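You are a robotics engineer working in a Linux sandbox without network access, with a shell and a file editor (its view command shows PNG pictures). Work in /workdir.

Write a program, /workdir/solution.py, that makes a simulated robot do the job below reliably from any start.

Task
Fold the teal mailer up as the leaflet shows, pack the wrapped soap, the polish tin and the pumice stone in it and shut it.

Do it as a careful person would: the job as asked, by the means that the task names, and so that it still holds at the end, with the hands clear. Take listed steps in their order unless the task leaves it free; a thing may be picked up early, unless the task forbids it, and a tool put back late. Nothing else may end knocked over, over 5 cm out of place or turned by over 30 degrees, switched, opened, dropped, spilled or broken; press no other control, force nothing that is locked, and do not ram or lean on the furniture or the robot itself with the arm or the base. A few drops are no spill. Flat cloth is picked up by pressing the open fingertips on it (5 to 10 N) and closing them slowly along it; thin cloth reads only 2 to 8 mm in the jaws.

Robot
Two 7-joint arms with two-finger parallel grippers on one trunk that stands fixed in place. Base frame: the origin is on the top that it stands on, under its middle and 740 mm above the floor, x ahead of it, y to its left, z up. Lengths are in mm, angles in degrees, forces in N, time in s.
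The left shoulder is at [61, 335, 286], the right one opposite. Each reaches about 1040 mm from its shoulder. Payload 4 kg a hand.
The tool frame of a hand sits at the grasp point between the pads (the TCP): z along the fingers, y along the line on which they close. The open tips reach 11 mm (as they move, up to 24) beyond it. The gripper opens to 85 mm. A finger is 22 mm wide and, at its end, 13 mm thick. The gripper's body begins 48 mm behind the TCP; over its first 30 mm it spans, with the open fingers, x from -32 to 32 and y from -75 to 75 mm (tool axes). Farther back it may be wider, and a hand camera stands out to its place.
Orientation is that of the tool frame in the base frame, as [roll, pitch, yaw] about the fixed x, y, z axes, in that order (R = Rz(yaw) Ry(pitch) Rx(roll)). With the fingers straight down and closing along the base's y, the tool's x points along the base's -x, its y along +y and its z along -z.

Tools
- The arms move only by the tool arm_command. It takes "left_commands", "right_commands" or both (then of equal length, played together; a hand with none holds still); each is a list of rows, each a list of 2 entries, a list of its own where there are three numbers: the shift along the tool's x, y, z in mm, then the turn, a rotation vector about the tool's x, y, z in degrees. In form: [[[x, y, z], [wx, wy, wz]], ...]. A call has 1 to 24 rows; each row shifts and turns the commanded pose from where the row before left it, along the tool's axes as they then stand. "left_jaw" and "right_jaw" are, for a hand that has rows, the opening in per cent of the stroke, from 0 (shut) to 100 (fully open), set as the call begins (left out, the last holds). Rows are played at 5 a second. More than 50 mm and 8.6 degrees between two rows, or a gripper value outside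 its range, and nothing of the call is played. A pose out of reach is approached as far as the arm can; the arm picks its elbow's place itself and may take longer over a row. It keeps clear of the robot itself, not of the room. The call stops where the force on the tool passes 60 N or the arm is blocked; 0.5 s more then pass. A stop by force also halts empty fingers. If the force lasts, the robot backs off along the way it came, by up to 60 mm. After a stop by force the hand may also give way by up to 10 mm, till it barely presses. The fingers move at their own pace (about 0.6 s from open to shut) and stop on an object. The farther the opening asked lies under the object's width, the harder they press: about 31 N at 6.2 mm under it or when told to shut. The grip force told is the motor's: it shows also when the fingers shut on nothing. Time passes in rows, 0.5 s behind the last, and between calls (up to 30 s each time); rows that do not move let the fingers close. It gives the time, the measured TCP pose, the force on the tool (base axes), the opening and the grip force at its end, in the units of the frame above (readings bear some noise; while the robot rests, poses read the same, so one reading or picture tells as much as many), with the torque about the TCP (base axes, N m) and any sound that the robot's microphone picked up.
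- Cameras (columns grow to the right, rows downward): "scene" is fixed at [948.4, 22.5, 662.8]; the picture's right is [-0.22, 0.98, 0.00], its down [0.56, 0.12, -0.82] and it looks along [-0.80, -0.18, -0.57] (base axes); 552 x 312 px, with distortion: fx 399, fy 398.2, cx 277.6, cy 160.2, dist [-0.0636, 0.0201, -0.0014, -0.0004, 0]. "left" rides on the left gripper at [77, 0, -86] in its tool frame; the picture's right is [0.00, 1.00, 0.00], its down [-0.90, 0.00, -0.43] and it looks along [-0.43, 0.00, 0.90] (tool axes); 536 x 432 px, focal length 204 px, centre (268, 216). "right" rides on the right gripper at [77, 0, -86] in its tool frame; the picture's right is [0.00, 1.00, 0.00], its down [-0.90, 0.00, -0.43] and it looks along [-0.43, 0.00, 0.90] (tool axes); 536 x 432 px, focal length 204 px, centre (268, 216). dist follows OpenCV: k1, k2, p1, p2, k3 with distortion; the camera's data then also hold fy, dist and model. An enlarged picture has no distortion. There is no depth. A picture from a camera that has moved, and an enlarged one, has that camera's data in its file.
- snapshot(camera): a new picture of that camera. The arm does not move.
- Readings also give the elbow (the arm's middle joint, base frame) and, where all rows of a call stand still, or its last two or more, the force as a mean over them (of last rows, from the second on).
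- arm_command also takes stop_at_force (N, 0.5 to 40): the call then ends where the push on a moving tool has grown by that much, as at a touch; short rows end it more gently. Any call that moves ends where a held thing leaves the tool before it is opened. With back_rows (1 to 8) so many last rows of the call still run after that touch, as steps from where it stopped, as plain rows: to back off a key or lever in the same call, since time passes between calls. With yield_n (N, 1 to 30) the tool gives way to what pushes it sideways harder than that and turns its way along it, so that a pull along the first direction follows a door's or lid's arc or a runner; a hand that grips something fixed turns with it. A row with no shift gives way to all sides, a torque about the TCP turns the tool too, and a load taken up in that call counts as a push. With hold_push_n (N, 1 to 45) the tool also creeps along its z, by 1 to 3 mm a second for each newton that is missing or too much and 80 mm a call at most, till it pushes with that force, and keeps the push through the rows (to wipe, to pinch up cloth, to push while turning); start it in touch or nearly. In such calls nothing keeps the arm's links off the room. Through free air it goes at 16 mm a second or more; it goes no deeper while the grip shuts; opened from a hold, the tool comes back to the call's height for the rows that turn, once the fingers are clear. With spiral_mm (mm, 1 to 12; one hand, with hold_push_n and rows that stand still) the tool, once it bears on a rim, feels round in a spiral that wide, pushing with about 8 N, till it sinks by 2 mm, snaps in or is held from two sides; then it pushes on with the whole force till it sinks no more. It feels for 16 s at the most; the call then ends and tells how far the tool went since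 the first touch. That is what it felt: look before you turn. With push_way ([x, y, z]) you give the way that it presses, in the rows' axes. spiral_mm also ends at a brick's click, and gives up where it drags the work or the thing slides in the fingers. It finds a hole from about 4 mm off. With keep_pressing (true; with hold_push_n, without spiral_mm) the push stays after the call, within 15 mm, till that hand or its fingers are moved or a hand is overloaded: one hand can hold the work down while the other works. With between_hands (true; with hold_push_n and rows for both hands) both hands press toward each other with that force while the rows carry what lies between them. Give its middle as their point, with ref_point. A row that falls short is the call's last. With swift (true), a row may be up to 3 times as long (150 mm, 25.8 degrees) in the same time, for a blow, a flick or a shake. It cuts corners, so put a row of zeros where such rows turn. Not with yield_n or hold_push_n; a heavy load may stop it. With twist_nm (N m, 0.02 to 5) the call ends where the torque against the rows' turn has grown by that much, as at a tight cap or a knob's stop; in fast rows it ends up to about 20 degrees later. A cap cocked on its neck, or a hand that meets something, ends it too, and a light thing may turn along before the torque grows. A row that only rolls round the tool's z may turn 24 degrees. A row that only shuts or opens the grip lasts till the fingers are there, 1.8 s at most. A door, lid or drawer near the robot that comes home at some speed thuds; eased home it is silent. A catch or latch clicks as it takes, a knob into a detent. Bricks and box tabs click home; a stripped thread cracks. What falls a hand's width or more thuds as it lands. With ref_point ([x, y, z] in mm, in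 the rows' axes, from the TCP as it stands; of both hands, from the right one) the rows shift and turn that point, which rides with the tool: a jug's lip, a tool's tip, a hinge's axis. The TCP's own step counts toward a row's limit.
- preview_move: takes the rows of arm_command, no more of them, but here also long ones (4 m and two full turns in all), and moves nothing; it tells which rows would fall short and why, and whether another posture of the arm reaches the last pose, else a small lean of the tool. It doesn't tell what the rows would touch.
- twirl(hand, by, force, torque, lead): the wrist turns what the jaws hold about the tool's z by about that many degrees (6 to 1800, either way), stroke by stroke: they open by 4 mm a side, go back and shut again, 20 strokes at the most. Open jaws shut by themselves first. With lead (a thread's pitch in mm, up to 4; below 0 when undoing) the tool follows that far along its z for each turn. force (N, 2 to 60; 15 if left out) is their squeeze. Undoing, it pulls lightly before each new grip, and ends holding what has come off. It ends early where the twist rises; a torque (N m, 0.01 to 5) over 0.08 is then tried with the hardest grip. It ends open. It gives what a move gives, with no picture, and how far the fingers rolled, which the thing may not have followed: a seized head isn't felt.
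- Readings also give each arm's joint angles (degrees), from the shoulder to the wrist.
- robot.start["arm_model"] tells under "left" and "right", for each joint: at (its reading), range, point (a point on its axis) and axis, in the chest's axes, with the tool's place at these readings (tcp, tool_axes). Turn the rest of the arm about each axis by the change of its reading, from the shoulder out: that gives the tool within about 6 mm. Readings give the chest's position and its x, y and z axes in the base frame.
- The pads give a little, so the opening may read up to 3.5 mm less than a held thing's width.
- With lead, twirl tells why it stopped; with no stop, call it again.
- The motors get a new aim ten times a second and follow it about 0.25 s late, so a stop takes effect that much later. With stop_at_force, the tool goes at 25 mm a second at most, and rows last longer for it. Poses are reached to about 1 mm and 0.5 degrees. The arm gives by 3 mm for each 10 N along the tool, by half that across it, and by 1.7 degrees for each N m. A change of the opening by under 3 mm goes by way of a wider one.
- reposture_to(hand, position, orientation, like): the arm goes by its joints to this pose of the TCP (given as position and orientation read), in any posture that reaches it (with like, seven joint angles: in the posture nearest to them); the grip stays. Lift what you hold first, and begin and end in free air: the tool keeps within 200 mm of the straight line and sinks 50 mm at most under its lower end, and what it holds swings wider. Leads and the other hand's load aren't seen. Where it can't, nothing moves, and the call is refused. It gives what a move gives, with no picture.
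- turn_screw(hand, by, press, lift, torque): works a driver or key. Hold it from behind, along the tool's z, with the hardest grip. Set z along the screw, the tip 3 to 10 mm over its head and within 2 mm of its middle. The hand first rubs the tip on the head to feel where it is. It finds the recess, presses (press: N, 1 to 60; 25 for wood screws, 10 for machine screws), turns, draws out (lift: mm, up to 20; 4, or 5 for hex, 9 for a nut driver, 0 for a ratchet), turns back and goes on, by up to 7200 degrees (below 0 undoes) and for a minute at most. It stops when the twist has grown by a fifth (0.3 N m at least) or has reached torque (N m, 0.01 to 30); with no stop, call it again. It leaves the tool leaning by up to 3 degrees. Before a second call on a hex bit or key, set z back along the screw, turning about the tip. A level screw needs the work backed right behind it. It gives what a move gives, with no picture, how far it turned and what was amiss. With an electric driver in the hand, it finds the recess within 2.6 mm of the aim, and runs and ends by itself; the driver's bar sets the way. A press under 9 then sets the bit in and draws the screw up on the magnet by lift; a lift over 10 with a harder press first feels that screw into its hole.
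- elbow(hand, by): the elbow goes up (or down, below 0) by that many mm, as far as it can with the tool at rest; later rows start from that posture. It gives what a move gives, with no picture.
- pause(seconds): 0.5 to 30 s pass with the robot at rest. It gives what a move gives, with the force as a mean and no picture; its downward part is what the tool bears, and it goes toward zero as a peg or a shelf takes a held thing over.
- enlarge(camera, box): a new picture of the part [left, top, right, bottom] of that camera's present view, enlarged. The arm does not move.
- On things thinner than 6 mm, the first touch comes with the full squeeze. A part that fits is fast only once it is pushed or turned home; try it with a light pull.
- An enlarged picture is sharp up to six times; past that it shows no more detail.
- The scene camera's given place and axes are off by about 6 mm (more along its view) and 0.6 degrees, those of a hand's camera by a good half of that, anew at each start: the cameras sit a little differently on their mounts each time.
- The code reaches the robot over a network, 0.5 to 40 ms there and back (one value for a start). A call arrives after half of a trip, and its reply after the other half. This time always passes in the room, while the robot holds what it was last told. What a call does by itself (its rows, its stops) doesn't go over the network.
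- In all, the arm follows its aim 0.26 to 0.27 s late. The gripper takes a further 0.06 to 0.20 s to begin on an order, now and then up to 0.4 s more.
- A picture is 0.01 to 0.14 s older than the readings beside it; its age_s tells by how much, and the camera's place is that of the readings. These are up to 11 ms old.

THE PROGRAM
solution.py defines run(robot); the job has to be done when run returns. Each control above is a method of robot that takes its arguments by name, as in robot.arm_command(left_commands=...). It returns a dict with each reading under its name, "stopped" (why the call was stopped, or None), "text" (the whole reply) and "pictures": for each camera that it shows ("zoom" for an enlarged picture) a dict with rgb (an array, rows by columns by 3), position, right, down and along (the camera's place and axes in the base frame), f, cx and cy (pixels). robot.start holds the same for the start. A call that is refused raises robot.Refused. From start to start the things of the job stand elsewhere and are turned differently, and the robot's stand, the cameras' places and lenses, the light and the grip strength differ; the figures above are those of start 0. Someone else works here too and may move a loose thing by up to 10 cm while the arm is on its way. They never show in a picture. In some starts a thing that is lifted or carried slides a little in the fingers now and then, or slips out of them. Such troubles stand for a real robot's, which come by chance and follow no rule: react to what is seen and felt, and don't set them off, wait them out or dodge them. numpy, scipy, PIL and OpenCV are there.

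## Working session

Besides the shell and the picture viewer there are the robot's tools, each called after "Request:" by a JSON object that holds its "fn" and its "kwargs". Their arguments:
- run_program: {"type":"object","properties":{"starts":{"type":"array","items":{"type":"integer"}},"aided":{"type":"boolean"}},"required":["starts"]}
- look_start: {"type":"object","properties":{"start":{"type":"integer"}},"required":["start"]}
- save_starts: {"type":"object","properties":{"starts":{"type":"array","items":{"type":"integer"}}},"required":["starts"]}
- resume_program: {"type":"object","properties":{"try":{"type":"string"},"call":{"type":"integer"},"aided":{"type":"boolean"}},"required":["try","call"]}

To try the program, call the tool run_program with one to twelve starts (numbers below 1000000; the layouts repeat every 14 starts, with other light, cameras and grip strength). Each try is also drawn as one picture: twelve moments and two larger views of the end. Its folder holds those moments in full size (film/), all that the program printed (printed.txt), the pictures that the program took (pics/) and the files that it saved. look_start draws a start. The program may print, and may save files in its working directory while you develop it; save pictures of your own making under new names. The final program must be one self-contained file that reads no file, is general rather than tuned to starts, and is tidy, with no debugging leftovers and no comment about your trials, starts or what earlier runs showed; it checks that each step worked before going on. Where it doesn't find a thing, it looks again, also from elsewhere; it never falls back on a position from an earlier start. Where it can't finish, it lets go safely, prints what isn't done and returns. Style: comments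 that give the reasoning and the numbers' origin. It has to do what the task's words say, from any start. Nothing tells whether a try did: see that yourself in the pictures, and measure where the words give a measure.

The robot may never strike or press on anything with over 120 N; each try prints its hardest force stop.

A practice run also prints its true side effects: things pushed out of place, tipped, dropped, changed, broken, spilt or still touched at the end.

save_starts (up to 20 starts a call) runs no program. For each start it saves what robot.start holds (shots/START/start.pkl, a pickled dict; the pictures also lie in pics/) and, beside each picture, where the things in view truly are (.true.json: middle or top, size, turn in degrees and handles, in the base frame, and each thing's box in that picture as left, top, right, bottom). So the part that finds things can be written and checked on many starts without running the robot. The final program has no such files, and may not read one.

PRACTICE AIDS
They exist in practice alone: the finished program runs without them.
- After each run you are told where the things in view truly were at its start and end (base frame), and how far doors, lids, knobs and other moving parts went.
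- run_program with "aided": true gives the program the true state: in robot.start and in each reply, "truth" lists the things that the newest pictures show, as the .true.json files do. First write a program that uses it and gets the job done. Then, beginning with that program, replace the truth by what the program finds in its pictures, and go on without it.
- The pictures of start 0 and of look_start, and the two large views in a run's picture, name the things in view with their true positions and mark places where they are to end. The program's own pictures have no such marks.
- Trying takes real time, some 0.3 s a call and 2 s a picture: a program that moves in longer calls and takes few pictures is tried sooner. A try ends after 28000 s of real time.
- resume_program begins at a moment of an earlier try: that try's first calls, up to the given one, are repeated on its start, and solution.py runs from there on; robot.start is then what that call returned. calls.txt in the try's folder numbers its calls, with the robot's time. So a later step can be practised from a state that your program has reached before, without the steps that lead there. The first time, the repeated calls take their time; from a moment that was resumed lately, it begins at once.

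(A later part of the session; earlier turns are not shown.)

```bash
cd /workdir; cat s/plan.py s/watch.py
```

```text
# ----------------------------------------------------------------- planning
# What hands and card keep clear of: its height, the least margin, the margin beyond that which costs nothing, and
# the cost of coming closer than the least. The neighbours' boards are low, but rods up to 150 mm stand on them.
# Goods that are in the way can be set aside.
OBSTACLES = {
    "feet": (350, 8, 25, np.inf), "mast": (900, 8, 25, np.inf), "mast's foot": (95, 5, 20, np.inf),
    "leaflets": (450, 5, 20, np.inf), "boards": (35, 3, 15, np.inf), "rods": (165, 0, 25, 1.5),
    **{name: (18, 3, 12, 1.2) for name in THINGS},
}
TOP, LEAST, AMPLE, PRICE = np.array(list(OBSTACLES.values()), np.float32).T
LOAD = np.array([(-50, 50, -30, 30, -5, 45)])  # any of the goods in the jaws, as a box in the tool frame


def shortfall(margin, ample):
    """The cost of a margin: none if it is ample, 1 at 0, endless below."""
    return np.where(margin < 0, np.inf, np.maximum(0, 1 - margin / ample) ** 2)


def crowding(margins):
    return np.where(margins < 0, PRICE, np.minimum(PRICE / 2, 1) * np.maximum(0, 1 - margins / AMPLE) ** 2).sum(-1)


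def lowest(points):
    """All obstacles stand on the bench, so that only the lowest point over each spot counts."""
    return thinned(points[np.argsort(points[:, 2])], (10, 10, 1e4))


def stacked(poses):
    return np.array([p for p, _ in poses]), np.array([R for _, R in poses])


def arm_gap(a, b):
    """The distance between the middles of two arms, less their 50 mm radius. The grippers are left to hand_gap."""
    apart = size(a[..., :, None, :] - b[..., None, :, :])
    apart[..., -3:, -3:] = np.inf
    return apart.min((-1, -2)) - 100


def hand_gap(a, a_width, b, b_width):
    if size((a[0] - 80 * a[1][:, 2]) - (b[0] - 80 * b[1][:, 2])) > 290:
        return 30
    return min(gap(a, hull(a_width), skin(b, b_width)), gap(b, hull(b_width), skin(a, a_width)))


class Option:
    """One way for a hand to do a step. Each frame is a pose on the work, the opening, and the folds that it makes.

    The first frame is in free air. `grip` names the hold that the option takes, if any."""

    def __init__(self, frames, cost=0, choice=None, grip=None):
        self.frames, self.cost, self.choice, self.grip = frames, np.full(2, 1.0) * cost, choice, grip
        self.p, self.R = stacked([frame[0] for frame in frames])

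    def cloud(self):
        return lowest(np.vstack([skin(pose, width) for pose, width, _ in self.frames]))

    def at(self, places):
        return spread(places, self.p), spins(places)[:, None] @ self.R

    def poses(self, frame):
        return [frame.pose(pose) for pose, _, _ in self.frames]


def options(frames, cost, grip=lambda c: None, **choices):
    """An option for each combination of the choices; its frames, cost and grip are functions of the combination."""
    combinations = [SimpleNamespace(**dict(zip(choices, values))) for values in itertools.product(*choices.values())]
    return [Option(frames(c), cost(c), c, grip(c)) for c in combinations]


class Space:
    """What stands where, and which places, poses and paths have room."""

    def __init__(self, rig):
        self.rig, self.M, self.folds, self.things = rig, None, {}, {}
        self.grips, self.loaded, self.tried = dict.fromkeys(HANDS), None, []
        self.normal, self.edge, self.bare = U, np.inf, None
        self.beside = np.full(BENCH.shape + (len(OBSTACLES),), 999, np.float32)
        plate = np.maximum(MAST_PLATE[0, 0:4:2] - BENCH.xy, BENCH.xy - MAST_PLATE[0, 1:4:2]).max(-1)
        self.mark("feet", np.min([size(BENCH.xy - s[:2]) for s in rig.shoulder.values()], 0) - 50)
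        self.mark("mast", size(BENCH.xy) - 28)
        self.mark("mast's foot", np.minimum(size(BENCH.xy) - 52, plate))
        # Until the bench has been looked at, the hands stay high and ahead.
        self.mark("leaflets", BENCH.xy[..., 0] - 90)
        self.mark("rods", -1)

    def mark(self, name, distance):
        self.beside[..., list(OBSTACLES).index(name)] = distance

    def note(self, name, frame):
        """Notes where one of the goods lies; None while it is held or packed."""
        self.things[name] = frame
        self.mark(name, footprint(name, frame.inv(lifted(BENCH.xy, 0))) if frame else 999)

    def depth(self, points):
        """How far in from the bench's edge."""
        return self.edge - points[..., :2] @ self.normal[:2]

    def margins(self, points):
        return np.maximum(BENCH.read(self.beside, points), np.float32(points[..., 2:]) - TOP).min(-2, initial=999) - LEAST

    def card_margins(self, places, points):
        flat, raised = (self.margins(spread(places, lowest(points[(points[:, 2] < 6) == low]))) for low in (True, False))
        flat[:, :3] = np.maximum(flat[:, :3], AMPLE[:3] / 2)  # flat card slides under the robot's feet
        return np.minimum(flat, raised)

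    def arm(self, hand, p, R):
        return links(self.rig.shoulder[hand], p, R)

    def arm_margins(self, hand, p, R):
        """From the arm's limits, and between its links and the mast."""
        return np.stack([slack(self.rig.shoulder[hand], p, R), size(self.arm(hand, p, R)[..., :2]).min(-1) - 80], -1)

    def rate(self, option, places):
        """What an option costs each hand at each place, from the arm's limits and from what stands around."""
        p, R = option.at(places)
        costs = np.array([shortfall(self.arm_margins(hand, p, R).min(1), 30).sum(1) for hand in HANDS])
        some = np.isfinite(costs).any(0)
        costs[:, some] += crowding(self.margins(spread(places[some], option.cloud)))
        return costs + option.cost[:, None]

    def regrasp(self, option):
        return np.array([0.25 * bool(option.grip and option.grip != self.grips[hand]) for hand in HANDS])[:, None]

    def places(self):
        """Where the mailer may be brought, cheapest first, with the cost of that. The flat blank can't be turned."""
        if self.folds.get("front", 0) < 45:
            places = self.M.row + table(range(-150, 151, 15), range(-150, 151, 15), [0])
            costs = 0.8 + self.M.off(places) / 200
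        else:
            depth, along, turn = table(range(20, 220, 13), range(-480, 481, 24), range(-60, 61, 15)).T
            centres = np.outer(self.edge - depth, self.normal) + np.outer(along, np.cross(Z, self.normal))
            places = np.column_stack([centres[:, :2], bearing(self.normal) + 90 + turn])
            costs = 0.35 + self.M.off(places) / 700
        return places[np.argsort(costs)], np.sort(costs)

    def choose(self, works, holds, give=5, overhang=0, shared=None, spacing=np.inf, reluctance=0):
        """The cheapest place of the mailer, hand, working option and holding option.

        The hand's body may push flaps aside by `give` mm, and the floor may jut over the bench's edge by `overhang`.
        The hold lasts for the first `shared` frames; the hands should be within `spacing` of each other in u."""
        rest = card(self.folds)
        moved = [state[size(state - rest) > 4] for state in (card({**self.folds, **folds}) for _, _, folds in works[0].frames)]
        moving, held = thinned(np.vstack(moved), 6), thinned(np.vstack([rest, *moved[:shared]]), 6)

        @functools.cache
        def fitting(option):
            """What it costs on the card itself."""
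            if option in works:
                gaps = [gap(pose, hull(width)[FINGERS:], card({**self.folds, **folds})) + give for pose, width, folds in option.frames]
                return shortfall(min(gaps) - 1.5, 5 + give) + 0.5 * self.tried.count(option.choice)
            return shortfall(gap(option.frames[-1][0], hull(option.frames[-1][1])[FINGERS:], held) - 1.5, 5)

        @functools.cache
        def together(work, hold):
            least = 30
            for pose, width, _ in sorted(work.frames[:shared], key=lambda frame: size(frame[0][0] - hold.p[-1]))[:5]:
                least = min(least, hand_gap(pose, width, *hold.frames[-1][:2])) if least > 6 else least
            return shortfall(least - 6, 20) + ((work.p[0, 0] - hold.p[-1, 0]) / spacing) ** 2

        def rated(group, places, limit):
            costs = np.full((len(group), 2, len(places)), np.inf)
            for i, option in enumerate(group):
                if option.cost.min() < limit:
                    costs[i] = self.rate(option, places) + self.regrasp(option)
                    costs[i] += fitting(option) if costs[i].min() < limit else np.inf
            return costs

        best = SimpleNamespace(cost=np.inf)
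        cheapest = sum(min(option.cost.min() for option in group) for group in (works, holds) if group)
        places, moves = self.places()
        batches = [(self.M.row, np.zeros(1))] + [(places[i:i + 400], moves[i:i + 400] + reluctance) for i in range(0, len(places), 400)]
        for places, base in batches:
            if base[0] + cheapest > best.cost - 0.15:
                break
            stays, support = base[0] == 0, self.depth(spread(places, CORNERS["floor"])).min(1) + overhang - 8
            base = base + shortfall(support, 14) + crowding(self.card_margins(places, moving if stays else np.vstack([rest, moving])))
            places, base = (values[base + cheapest < best.cost] for values in (places, base))
            if not len(places):
                continue
            limit = best.cost - base.min()
            work_costs = rated(works, places, limit) + base
            hold_costs = rated(holds, places, best.cost - work_costs.min())[:, ::-1] if holds and work_costs.min() < best.cost else 0 * base[None, None]
            bounds = work_costs.min(0) + hold_costs.min(0)
            for h, i in zip(*np.unravel_index(np.argsort(bounds, None)[:40], bounds.shape)):
                if bounds[h, i] >= best.cost:
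                    break
                hand, place = HANDS[h], self.M if stays else Frame(*places[i])
                if not holds:
                    best = SimpleNamespace(cost=bounds[h, i], place=place, hand=hand, work=works[work_costs[:, h, i].argmin()], hold=None)
                    break
                costs = work_costs[:, h, i, None] + hold_costs[:, h, i]
                for w, k in zip(*np.unravel_index(np.argsort(costs, None)[:300], costs.shape)):
                    if costs[w, k] >= best.cost:
                        break
                    cost = costs[w, k] + together(works[w], holds[k])
                    if cost < best.cost:
                        mine, theirs = self.arm(hand, *works[w].at(place.row)), self.arm(other(hand), *holds[k].at(place.row))
                        crossed = (theirs[0, -1, -1, 1] - mine[0, :shared, -1, 1]) * (1, -1)[h]
                        cost += shortfall(arm_gap(mine[0, :shared], theirs[0, -1]).min() - 10, 50) + max(0, crossed.max()) / 70
                    if cost < best.cost:
                        best = SimpleNamespace(cost=cost, place=place, hand=hand, work=works[w], hold=holds[k])
        if best.cost == np.inf:
            raise Failed("there is no room for it")
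        best.moving = moving
        return best

    def free(self, hand, path, width):
        """Whether a hand gets along a path in free air. Near its ends it may be as close to things as it is there."""
        rig, partner = self.rig, other(hand)
        poses = [rig.aim[hand]] + between(rig.aim[hand], path, 30, 10)
        p, R = stacked(poses)
        boxes = np.vstack([hull(width), LOAD]) if self.loaded == hand else hull(width)
        points = np.vstack([skin_at(round(width)), *points_on(boxes[-1:])])

        def kept(margins, ample):
            margins = np.reshape(margins, (len(p), -1))
            near = [margins[end] - 2 + np.maximum(0, size(p - p[end]) - 100)[:, None] / 4 for end in (0, -1)]
            return (margins >= np.minimum(ample, np.minimum(*near))).all()

        if not (kept(self.arm_margins(hand, p, R), 5) and kept(self.margins(points @ R.transpose(0, 2, 1) + p[:, None]), 12)
                and kept(arm_gap(self.arm(hand, p, R), self.arm(partner, *rig.aim[partner])), 15)
                and (self.loaded != hand or kept(self.depth(p), 25))):
            return False
        cardboard = self.M.out(card(self.folds)) if self.M else np.zeros((0, 3))
        return kept([(gap(pose, boxes, cardboard), hand_gap(pose, width, rig.aim[partner], rig.width(partner))) for pose in poses], 15)

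    def ways(self, hand, goal):
        """Paths to a pose: draw back, swing round the shoulder at some height, come in."""
        foot = self.rig.shoulder[hand] * (1, 1, 0)

        def raised(pose, height, backward):
            way = -pose[1][:, 2] if backward else Z
            return shifted(pose, way * max(0, height - pose[0][2]) / way[2])

        def polar(pose):
            p, R = pose
            around, camera = bearing(p - foot), bearing(R[:, 0] - R[:, 2] * R[2, 0] / (R[2, 2] - 1))
            lean = Rotation.from_matrix(R @ tool(camera).T).as_rotvec()
            return np.array([around, size((p - foot)[:2]), p[2], wrap(camera - around), *lean])

        yield [goal]
        for bulge, height, back, into in itertools.product((0, 80, -70, 170), (130, 190, 250, 320), (1, 0), (1, 0)):
            a, b = raised(self.rig.aim[hand], height, back), raised(goal, height, into)
            if not bulge:
                yield [a, b, goal]
            swing = []
            for share in (0.2, 0.4, 0.6, 0.8):
                around, far, z, turn, *lean = polar(a) + share * (polar(b) - polar(a))
                swing.append((foot + heading(around) * (far + bulge * sn(180 * share)) + Z * z,
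                              Rotation.from_rotvec(lean).as_matrix() @ tool(around + turn)))
            yield [a, *swing, b, goal]

    def travel(self, hand, poses, width=None):
        """Takes a hand through free air to the first of some poses, in a posture from which it can follow the rest."""
        rig = self.rig
        widest = rig.width(hand) if width is None else width
        paths = (path for path in self.ways(hand, poses[0]) if self.free(hand, path, widest))
        for path in itertools.islice(paths, 5):
            if rig.reaches(hand, path + poses[1:]):
                rig.move({hand: path}, jaws=None if width is None else {hand: width})
                return rig.settle(hand)
            rig.call("elbow", hand=hand, by=300)
        raise Failed(f"the {hand} hand finds no way")

    def go_to_best(self, hand, places, height, costs):
        """Takes a hand, upright and at that height, to the cheapest of some places that it finds a way to."""
        upright = Option([((Z * height, tool(0)), 85, {})])
        costs = costs + self.rate(upright, places)[HANDS.index(hand)]
        for _ in range(4):
            i = costs.argmin()
            if costs[i] == np.inf:
                break
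            try:
                return self.travel(hand, upright.poses(Frame(*places[i])))
            except Failed:
                costs[Frame(*places[i]).off(places) < 90] = np.inf
        raise Failed(f"the {hand} hand finds no free place")

    def make_way(self, hand, poses, room=190):
        """Parks a hand, unless it is clear of the poses that the other one is about to take."""
        rig, partner = self.rig, other(hand)
        p, R = stacked([rig.aim[partner]] + between(rig.aim[partner], poses, 60, 30))
        theirs = cKDTree(np.vstack([p, *self.arm(partner, p, R)]))

        def distance(p, R):
            return theirs.query(np.concatenate([p[:, None], self.arm(hand, p, R)[:, 4:]], 1))[0].min(1)

        if distance(*stacked([rig.aim[hand]]))[0] > room and rig.aim[hand][0][2] > 100:
            return
        around, far, turn = table(range(-75, 76, 15), (320, 400, 480), (-60, 0, 60)).T
        places = np.column_stack([rig.shoulder[hand][:2] + np.column_stack([far * cs(around), far * sn(around)]), around + turn])
        p = lifted(places[:, :2], 270)
        costs = 6 * np.maximum(0, 1 - distance(p, spins(places) @ tool(0)) / (room + 70)) + Frame(*rig.aim[hand][0][:2], 0).off(places * (1, 1, 0)) / 900
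        self.go_to_best(hand, places, 270, costs + abs(wrap(places[:, 2] - bearing(rig.aim[hand][1][:, 0]))) / 900)


# ------------------------------------------------------------------ looking
class Watch(Space):
    """Keeps what is known of the mailer and the goods up to date."""

    def __init__(self, rig):
        super().__init__(rig)
        self.mounts, self.tints, self.views = {camera: np.zeros(6) for camera in (*HANDS, "scene")}, {}, []
        self.scene, self.near, self.locked = self.view("scene", rig.robot.start["pictures"]["scene"]), None, set()

    def view(self, camera, picture):
        return View(camera, picture, self.mounts[camera], self.rig.parts(camera))

    def snap(self, camera):
        return self.view(camera, self.rig.robot.snapshot(camera=camera)["pictures"][camera])

    def zoom(self, point, mm):
        """The scene camera's picture of so many mm round a point."""
        shape = np.array(self.scene.teal.shape[::-1])
        half = np.minimum(shape / 2, shape / shape[1] * mm * self.scene.f[0] / max(1, self.scene.depth(point)))
        middle = np.clip(self.scene.project(point), half, shape - half)
        box = np.concatenate([middle - half, middle + half]).astype(int).tolist()
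        return self.view("scene", self.rig.robot.enlarge(camera="scene", box=box)["pictures"]["zoom"])

    def peer(self, hand, target, turn, height):
        """A picture of a point, from as near as the hand gets to that side of it (0 is the far one)."""
        azimuth = bearing(target - self.rig.shoulder[hand]) + turn
        ideal = Frame(*(target + heading(azimuth) * (height - 130) / 2)[:2], azimuth)
        places = ideal.row + table(range(-300, 301, 30), range(-300, 301, 30), (-20, 0, 20))
        costs = ideal.off(places) / 200
        best = Frame(*places[(costs + self.rate(Option([((Z * height, tool(0)), 85, {})]), places)[HANDS.index(hand)]).argmin()])
        self.make_way(other(hand), [best.pose((Z * height, tool(0)))])
        self.go_to_best(hand, places, height, costs)
        return self.snap(hand)

    def round_trip(self, target, height):
        """Pictures of a point from three sides by each hand, and from the scene camera."""
        views = []
        for hand, turn in itertools.product(HANDS, (80, 0, -80)):
            with contextlib.suppress(Failed):
                views.append(self.peer(hand, target, turn * (1 if hand == "left" else -1), height + abs(turn) * 0.7))
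        return views + [self.snap("scene")]

    def survey(self):
        """Finds the blank, calibrates the cameras on it, and charts the bench and the goods."""
        def most_teal():
            teal = ndimage.uniform_filter(blend(self.views, [view.teal for view in self.views], BENCH, 0)[0], 260 // BENCH.step)
            teal[BENCH.xy[..., 0] < 60] = 0  # the leaflet, which is teal too, stands behind the mast
            return lifted(BENCH.xy.reshape(-1, 2)[teal.argmax()] if teal.max() > 0.1 else (300, 0), 0)

        self.views += [self.snap(camera) for camera in self.mounts]
        self.rig.unwind()
        self.views += self.round_trip(most_teal(), 205)
        # The cameras' tolerances are the robot's data: along the view they are worse.
        mounts = [(mount, np.array([6, 6, 10, 0.6, 0.6, 0.6]) * (1 if camera == "scene" else 0.6)) for camera, mount in self.mounts.items()]
        M, _, share = fit(self.views[-7:], search(self.views[-7:], most_teal(), {}, 130, range(0, 360, 10))[0], {}, 12, mounts=mounts)
        if share < 0.7:
            self.views = []
            raise Failed("the flat blank was not found")
        self.M = M
        self.tints = {camera: bench_tint([view for view in self.views if view.camera == camera], M) for camera in self.mounts}
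        self.normal, self.edge, self.bare, taken = bench_layout(self.views, self.tints, M)
        # The goods lie within reach of the blank. The leaflets stand in a row, 470 mm from the edge, and lean back.
        self.near = (size(BENCH.xy - M.c[:2]) < 560) & (self.depth(BENCH.xy) > 15) & (self.depth(BENCH.xy) < 465)
        for name in THINGS:
            self.note(name, find(self.views, self.tints, name, BENCH, allowed=self.near)[0])
            its = footprint(name, self.things[name].inv(lifted(BENCH.xy, 0))) < 24
            taken, self.bare = taken & ~its, self.bare | its
        # A neighbour's board reaches to the back of the bench, also where the arms hide it.
        along = ((BENCH.xy @ np.cross(Z, self.normal)[:2] + 1200) / 6).astype(int)
        taken = ndimage.binary_opening(taken) & (self.depth(BENCH.xy) < 450)
        taken |= (np.bincount(along.ravel(), taken.ravel()) > 20)[along] & (self.depth(BENCH.xy) > 0)
        for name in ("boards", "rods"):
            self.mark(name, ndimage.distance_transform_edt(~taken) * BENCH.step - 2)
        self.mark("leaflets", 492 - self.depth(BENCH.xy))
        self.bare &= ~taken

    def look(self, *hands, states=({},)):
        """Fits the mailer to new pictures. `states` are the folds that it may have by now, the likeliest first."""
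        self.views = [self.snap(hand) for hand in hands] + [self.zoom(self.M.out((0, 40, 30)), 250)]

        def fitted(M, doubt):
            tried = [{**self.folds, **state} for state in states]
            folds = tried[np.argmin([mismatch(self.views, M, folds) + 0.3 * i for i, folds in enumerate(tried)])]
            return fit(self.views, M, folds, doubt, {name: 4 for name in folds if name not in self.locked})

        M, folds, share = fitted(self.M, 4)
        if share < 0.6:  # it may have been moved, by up to 100 mm
            guess = search(self.views, self.M.c, {**self.folds, **states[0]}, 132, self.M.yaw + np.arange(-40, 41, 8))[0]
            M, folds, share = max((M, folds, share), fitted(guess, 8), key=lambda result: result[2])
        if share < 0.3:
            raise Failed("the mailer is not to be made out")
        self.M, self.folds, self.share = M, folds, share
```

```bash
cd /workdir; cat s/handle.py
```

```text
# ---------------------------------------------------------- holding and moving
def moved(frame, by):
    return shifted(frame[0], np.asarray(by, float)), *frame[1:]


def presses(force, **choices):
    """Holds with the shut fingers standing on flat card."""
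    def frames(c):
        R = tool(c.camera, c.forward, c.side)
        on = tips_at((c.u, c.v, 3 - (SHUT @ R.T)[:, 2].min()), R, 0), 0, {}
        return [moved(on, 25 * Z), on]
    return options(frames, lambda c: (abs(c.forward) + abs(c.side)) / 100, lambda c: c, thickness=[0], force=[force], **choices)


def astride(c):
    """The frames that take a standing wall between the fingers, 35 mm deep."""
    R = tool(c.camera, c.forward, c.side)
    on = tips_at((c.u, c.v, 26 + 11 * abs(R[2, 0])), R, c.thickness)
    return [(shifted(on, -55 * R[:, 2]), 60, {}), (on, 60, {}), (on, c.thickness, {})]


def pinches(sides=(), frames=astride):
    """Holds on the front wall, and on the finished side walls."""
    def some(**choices):
        return options(frames, lambda c: (abs(c.forward) + abs(c.side)) / 100, lambda c: c, **choices)
    return (some(u=(-70, -35, 35, 70), v=[-56.5], camera=(0, 180), forward=[0], side=(0, -15, 15, -30, 30), thickness=[3], force=[15])
            + some(u=[s * 100.3 for s in sides], v=(0, -20), camera=[-90], forward=(0, 15, 30), side=[0], thickness=[10], force=[20]))


def grasp(pitch, width, z=7):
    """In a thing's own frame: the fingers across it, their tips at that height once they are shut on it."""
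    R = tool(0, 0, pitch)
    return tips_at((0, 0, 9), R, width)[0] + R[:, 2] * (9 - z - 11 * abs(R[2, 0])) / -R[2, 2], R


class Handler(Watch):
    """Takes holds, and moves the mailer and the goods about."""

    def follow(self, hand, frames, mm, deg=3, **how):
        return self.rig.move({hand: [self.M.pose(frame[0]) for frame in frames]}, mm, deg, **how)

    def sides(self):
        return [s for s in (1, -1) if ("inner", s) in self.locked]

    def let_go(self, *hands):
        for hand in hands:
            grip, self.grips[hand] = self.grips[hand], None
            if grip and grip.thickness:
                self.rig.bear(hand, 0)
                self.rig.jaws(hand, 44, 2)
                self.rig.shift(hand, -60 * self.rig.aim[hand][1][:, 2], mm=20)
            elif grip:
                self.rig.shift(hand, 45 * Z, mm=15)

    def approach(self, hand, poses, width=None):
        """Takes a hand to the first of some poses, with the other one out of their way unless it holds the mailer."""
        if self.grips[other(hand)]:
            return self.travel(hand, poses, width)
        self.make_way(other(hand), poses)
        try:
            self.travel(hand, poses, width)
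        except Failed:
            self.make_way(other(hand), poses, room=330)
            self.travel(hand, poses, width)

    def hover(self, hand, option):
        """Brings a hand to an option's first frame and looks from there. False if the mailer is not where it was."""
        before = self.M
        self.approach(hand, option.poses(before), option.frames[0][1])
        self.look(hand)
        return before.off(self.M.row)[0] < 14

    def take(self, hand, option):
        """Takes an option's hold, unless the hand has it."""
        rig, grip = self.rig, option.grip
        if self.grips[hand] != grip:
            self.let_go(hand)
            if not self.hover(hand, option):
                return False
            self.grips[hand] = grip
            self.follow(hand, option.frames[:2], 15 if grip.thickness else 6)
            if grip.thickness:
                rig.jaws(hand, 0, 4)
        if grip.thickness and not 0.45 * grip.thickness < rig.width(hand) < grip.thickness + 2.5:
            raise Failed("the wall is not between the fingers")
        return True

    def route(self, goal, wish):
        """The first leg of the best way for the mailer to a place: cost, places, hand and hold. Another hand may do the second."""
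        rest, flat = card(self.folds), self.folds.get("front", 0) < 45
        holds = presses(30, u=(-60, 0, 60), v=[0], camera=(0, -90, 180, 90), forward=(0, 25), side=(-25, 0, 25)) if flat else pinches(self.sides())
        holds = [o for o in holds if gap(o.frames[-1][0], hull(60)[FINGERS:], rest) > 3]

        def hindrance(places):
            margins = self.card_margins(places, rest)
            return np.where((margins < np.minimum(0, margins[0] - 2)).any(0), PRICE, 0).sum()

        def leg(start, end):
            places = start.toward(end)
            costs = np.array([self.rate(o, places).max(1) + (start is self.M) * self.regrasp(o)[:, 0]
                              - 0.25 * np.array([end is goal and wish == (hand, o.grip) for hand in HANDS]) for o in holds])
            k, h = np.unravel_index(costs.argmin(), costs.shape)
            return SimpleNamespace(cost=costs[k, h] + hindrance(places), places=places, hand=HANDS[h], hold=holds[k])

        best = leg(self.M, goal)
        if best.cost > 1.2:
            places = self.places()[0]
            places = places[np.minimum(self.M.off(places), goal.off(places)) > 45]
            stops = (Frame(*row) for row in places[np.argsort(self.M.off(places) + goal.off(places))][:1500:3])
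            stops = (stop for stop in stops if hindrance(self.M.toward(stop)) + hindrance(stop.toward(goal)) < best.cost - 0.5)
            for stop in itertools.islice(stops, 25):
                first = leg(self.M, stop)
                first.cost += 0.5 + leg(stop, goal).cost if first.cost < best.cost else 0
                best = min(best, first, key=lambda way: way.cost)
        if best.cost == np.inf:
            raise Failed("the mailer can't be brought to its place")
        return best

    def bring(self, leg):
        rig, hand, goal = self.rig, leg.hand, Frame(*leg.places[-1])
        self.let_go(other(hand))
        if not self.take(hand, leg.hold):
            return
        if leg.hold.grip.thickness:
            rig.bear(hand, 0)
            held = self.M.local(rig.aim[hand])
            path = [shifted(Frame(*row).pose(held), 3 * Z) for row in self.M.toward(goal)] + [goal.pose(held)]
        else:  # Flat card follows the fingers that press on it by a good half of their way.
            rig.bear(hand, leg.hold.grip.force)
            path = [shifted(rig.aim[hand], (goal.c - self.M.c) * 1.7)]
        self.make_way(other(hand), path)
        rig.move({hand: path}, 14, 3)
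        self.M = goal
        if not leg.hold.grip.thickness:
            self.let_go(hand)
        self.look(hand)

    def prepare(self, works, holds=(), **how):
        """Plans a step, clears its place, brings the mailer there and holds it. Gives the working hand, which is ready, and its choice."""
        for turn in range(12):
            plan = self.choose(works, holds, reluctance=0.1 * turn, **how)
            hand, holder = plan.hand, other(plan.hand)
            used = [spread(plan.place.row, points)[0] for points in (plan.moving, plan.work.cloud, *([plan.hold.cloud] if holds else []))]
            leg = None if plan.place is self.M else self.route(plan.place, (hand, plan.work.grip) if plan.work.grip else (holder, holds and plan.hold.grip))
            if leg:
                used += list(spread(np.vstack([leg.places[1:], plan.place.row]), lowest(card(self.folds))))
            margins = dict(zip(OBSTACLES, self.margins(np.vstack(used))))
            blocking = min(THINGS, key=margins.get)
            if margins[blocking] < -2:
                self.set_aside(blocking, np.vstack(used))
            elif leg:
                self.bring(leg)
            else:
                self.attempted = plan.work.choice
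                self.let_go(*[h for h, option in ((hand, plan.work), (holder, plan.hold)) if not option or option.grip != self.grips[h]])
                if plan.work.grip:
                    ready = self.take(hand, plan.work) and self.rig.bear(hand, 0) is not None
                else:
                    ready = True
                if ready and holds:
                    ready = self.take(holder, plan.hold) and self.rig.bear(holder, plan.hold.grip.force) is not None
                if ready and (plan.work.grip or self.loaded or not holds or self.hover(hand, plan.work)):
                    return hand, plan.work.choice
        raise Failed("the mailer does not come to rest at a good place")

    # ---- the goods
    def picks(self, name, pitch):
        """The way to take a thing with the hand at that pitch, and the turns of its frame that look the same."""
        length, width, _ = THINGS[name]
        on = grasp(pitch, width), width + 22, {}
        return Option([moved(on, 95 * Z), on], abs(pitch) / 70), table([0], [0], range(0, 360, 180 if length > width else 30))

    def best_picks(self, name):
        """For each pitch, the cost for each hand and the frame that goes with it."""
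        frame, cardboard, found = self.things[name], self.M.out(card(self.folds)), {}
        self.note(name, None)
        for pitch in PITCHES:
            option, turns = self.picks(name, pitch)
            places = frame.row + turns
            costs = self.rate(option, places) + [shortfall(gap(option.poses(Frame(*row))[1], hull(option.frames[1][1])[FINGERS:], cardboard) - 2, 15)
                                                 for row in places]
            found[pitch] = costs.min(1), [Frame(*row) for row in places[costs.argmin(1)]]
        self.note(name, frame)
        return found

    def spot(self, name, views, centre, far):
        """Looks for a thing within `far` mm of a point."""
        frame, score = find(views, self.tints, name, Chart(centre, far + 64, 4), allowed=self.near & (size(BENCH.xy - centre[:2]) < far))
        if score > 0.35:
            self.note(name, frame)
        return score > 0.35

    def pick(self, name, hand, pitch):
        """Takes up a thing. False if it has been moved so far that this has to be planned anew."""
        rig, (length, width, _), option = self.rig, THINGS[name], self.picks(name, pitch)[0]
        aimed = self.best_picks(name)[pitch][1][HANDS.index(hand)]
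        self.let_go(*HANDS)
        self.approach(hand, option.poses(aimed), width + 22)
        for height, far in ((35, 140), (0, 30)):
            if not self.spot(name, [self.snap(hand)], aimed.c, far):
                self.seek(name)
                return False
            seen = self.things[name]
            seen = Frame(*seen.c[:2], aimed.yaw + (length > width) * wrap(2 * (seen.yaw - aimed.yaw)) / 2)
            if aimed.off(seen.row)[0] > 40:
                return False
            aimed, pose = seen, option.poses(seen)[1]
            rig.move({hand: [shifted(pose, Z * max(height, 22))]}, 20)
        if not rig.move({hand: [pose]}, 5, stop_at_force=10):
            raise Failed(f"the fingers came down on something at the {name}")
        rig.jaws(hand, 0, 4)
        self.note(name, None)
        self.loaded, self.last_seen = hand, (name, aimed)
        rig.shift(hand, 40 * Z, mm=12)
        self.check_load(name)
        return True

    def check_load(self, name):
        if not -7 < self.rig.width(self.loaded) - THINGS[name][1] < 5:
            raise Failed(f"the {name} is not between the fingers")

    def set_down(self, name, hand, pose):
        """Lowers a held thing till it touches or is at its pose, and opens the fingers."""
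        rig = self.rig
        rig.move({hand: [shifted(pose, 14 * Z)]}, 15)
        self.check_load(name)
        rig.move({hand: [pose]}, 4, stop_at_force=6)
        rig.jaws(hand, THINGS[name][1] + 8)
        self.loaded = None

    def seek(self, name):
        """Looks for a thing from all round its last place."""
        centre = self.things[name].c
        if not self.spot(name, self.round_trip(centre, 260), centre, 400):
            raise Failed(f"the {name} is not to be found")

    def set_aside(self, name, used):
        """Moves a thing to a free spot from which an upright hand can take it, away from the points that are `used`."""
        for _ in range(3):
            picks, frame, (length, width, _) = self.best_picks(name), self.things[name], THINGS[name]
            cardboard = self.M.out(lowest(card(self.folds)))
            used = np.vstack([used, cardboard])
            roomy = ndimage.distance_transform_edt(self.bare & self.near) * BENCH.step > length / 2 + 4
            spots = BENCH.xy[::6, ::6][roomy[::6, ::6]]
            places = (np.column_stack([spots, 0 * spots[:, 0]])[:, None] + table([0], [0], range(0, 360, 45))).reshape(-1, 3)
            self.note(name, None)
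            outline = lifted(along_outline(table((-0.5, 0.5), (-0.5, 0.5))[[0, 1, 3, 2]] * (length, width + 50), 15), 5)
            away = cKDTree(used[:, :2]).query(spread(places, outline)[..., :2])[0].min(1)
            margins = self.margins(spread(places, outline))
            base = shortfall(away - 15, 130) + shortfall(margins[:, -len(THINGS):].min(1), 30) + crowding(margins) + frame.off(places * (1, 1, 0)) / 2000
            places, base = places[base < 3], base[base < 3]
            base += self.rate(self.picks(name, 0)[0], places).min(0)
            costs = np.array([self.rate(self.picks(name, pitch)[0], places) + picks[pitch][0][:, None] + base for pitch in PITCHES])
            self.note(name, frame)
            if costs.min(initial=np.inf) == np.inf:
                break
            k, h, i = np.unravel_index(costs.argmin(), costs.shape)
            if self.pick(name, HANDS[h], PITCHES[k]):
                hand, poses = HANDS[h], self.picks(name, PITCHES[k])[0].poses(Frame(*places[i]))
                self.approach(hand, poses)
                self.set_down(name, hand, poses[1])
                self.note(name, Frame(*places[i]))
                return self.rig.move({hand: poses[:1]}, 20)
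        raise Failed(f"the {name} can't be set aside")


PITCHES = (0, -15, 15, -30, 30, -42, 42)
```

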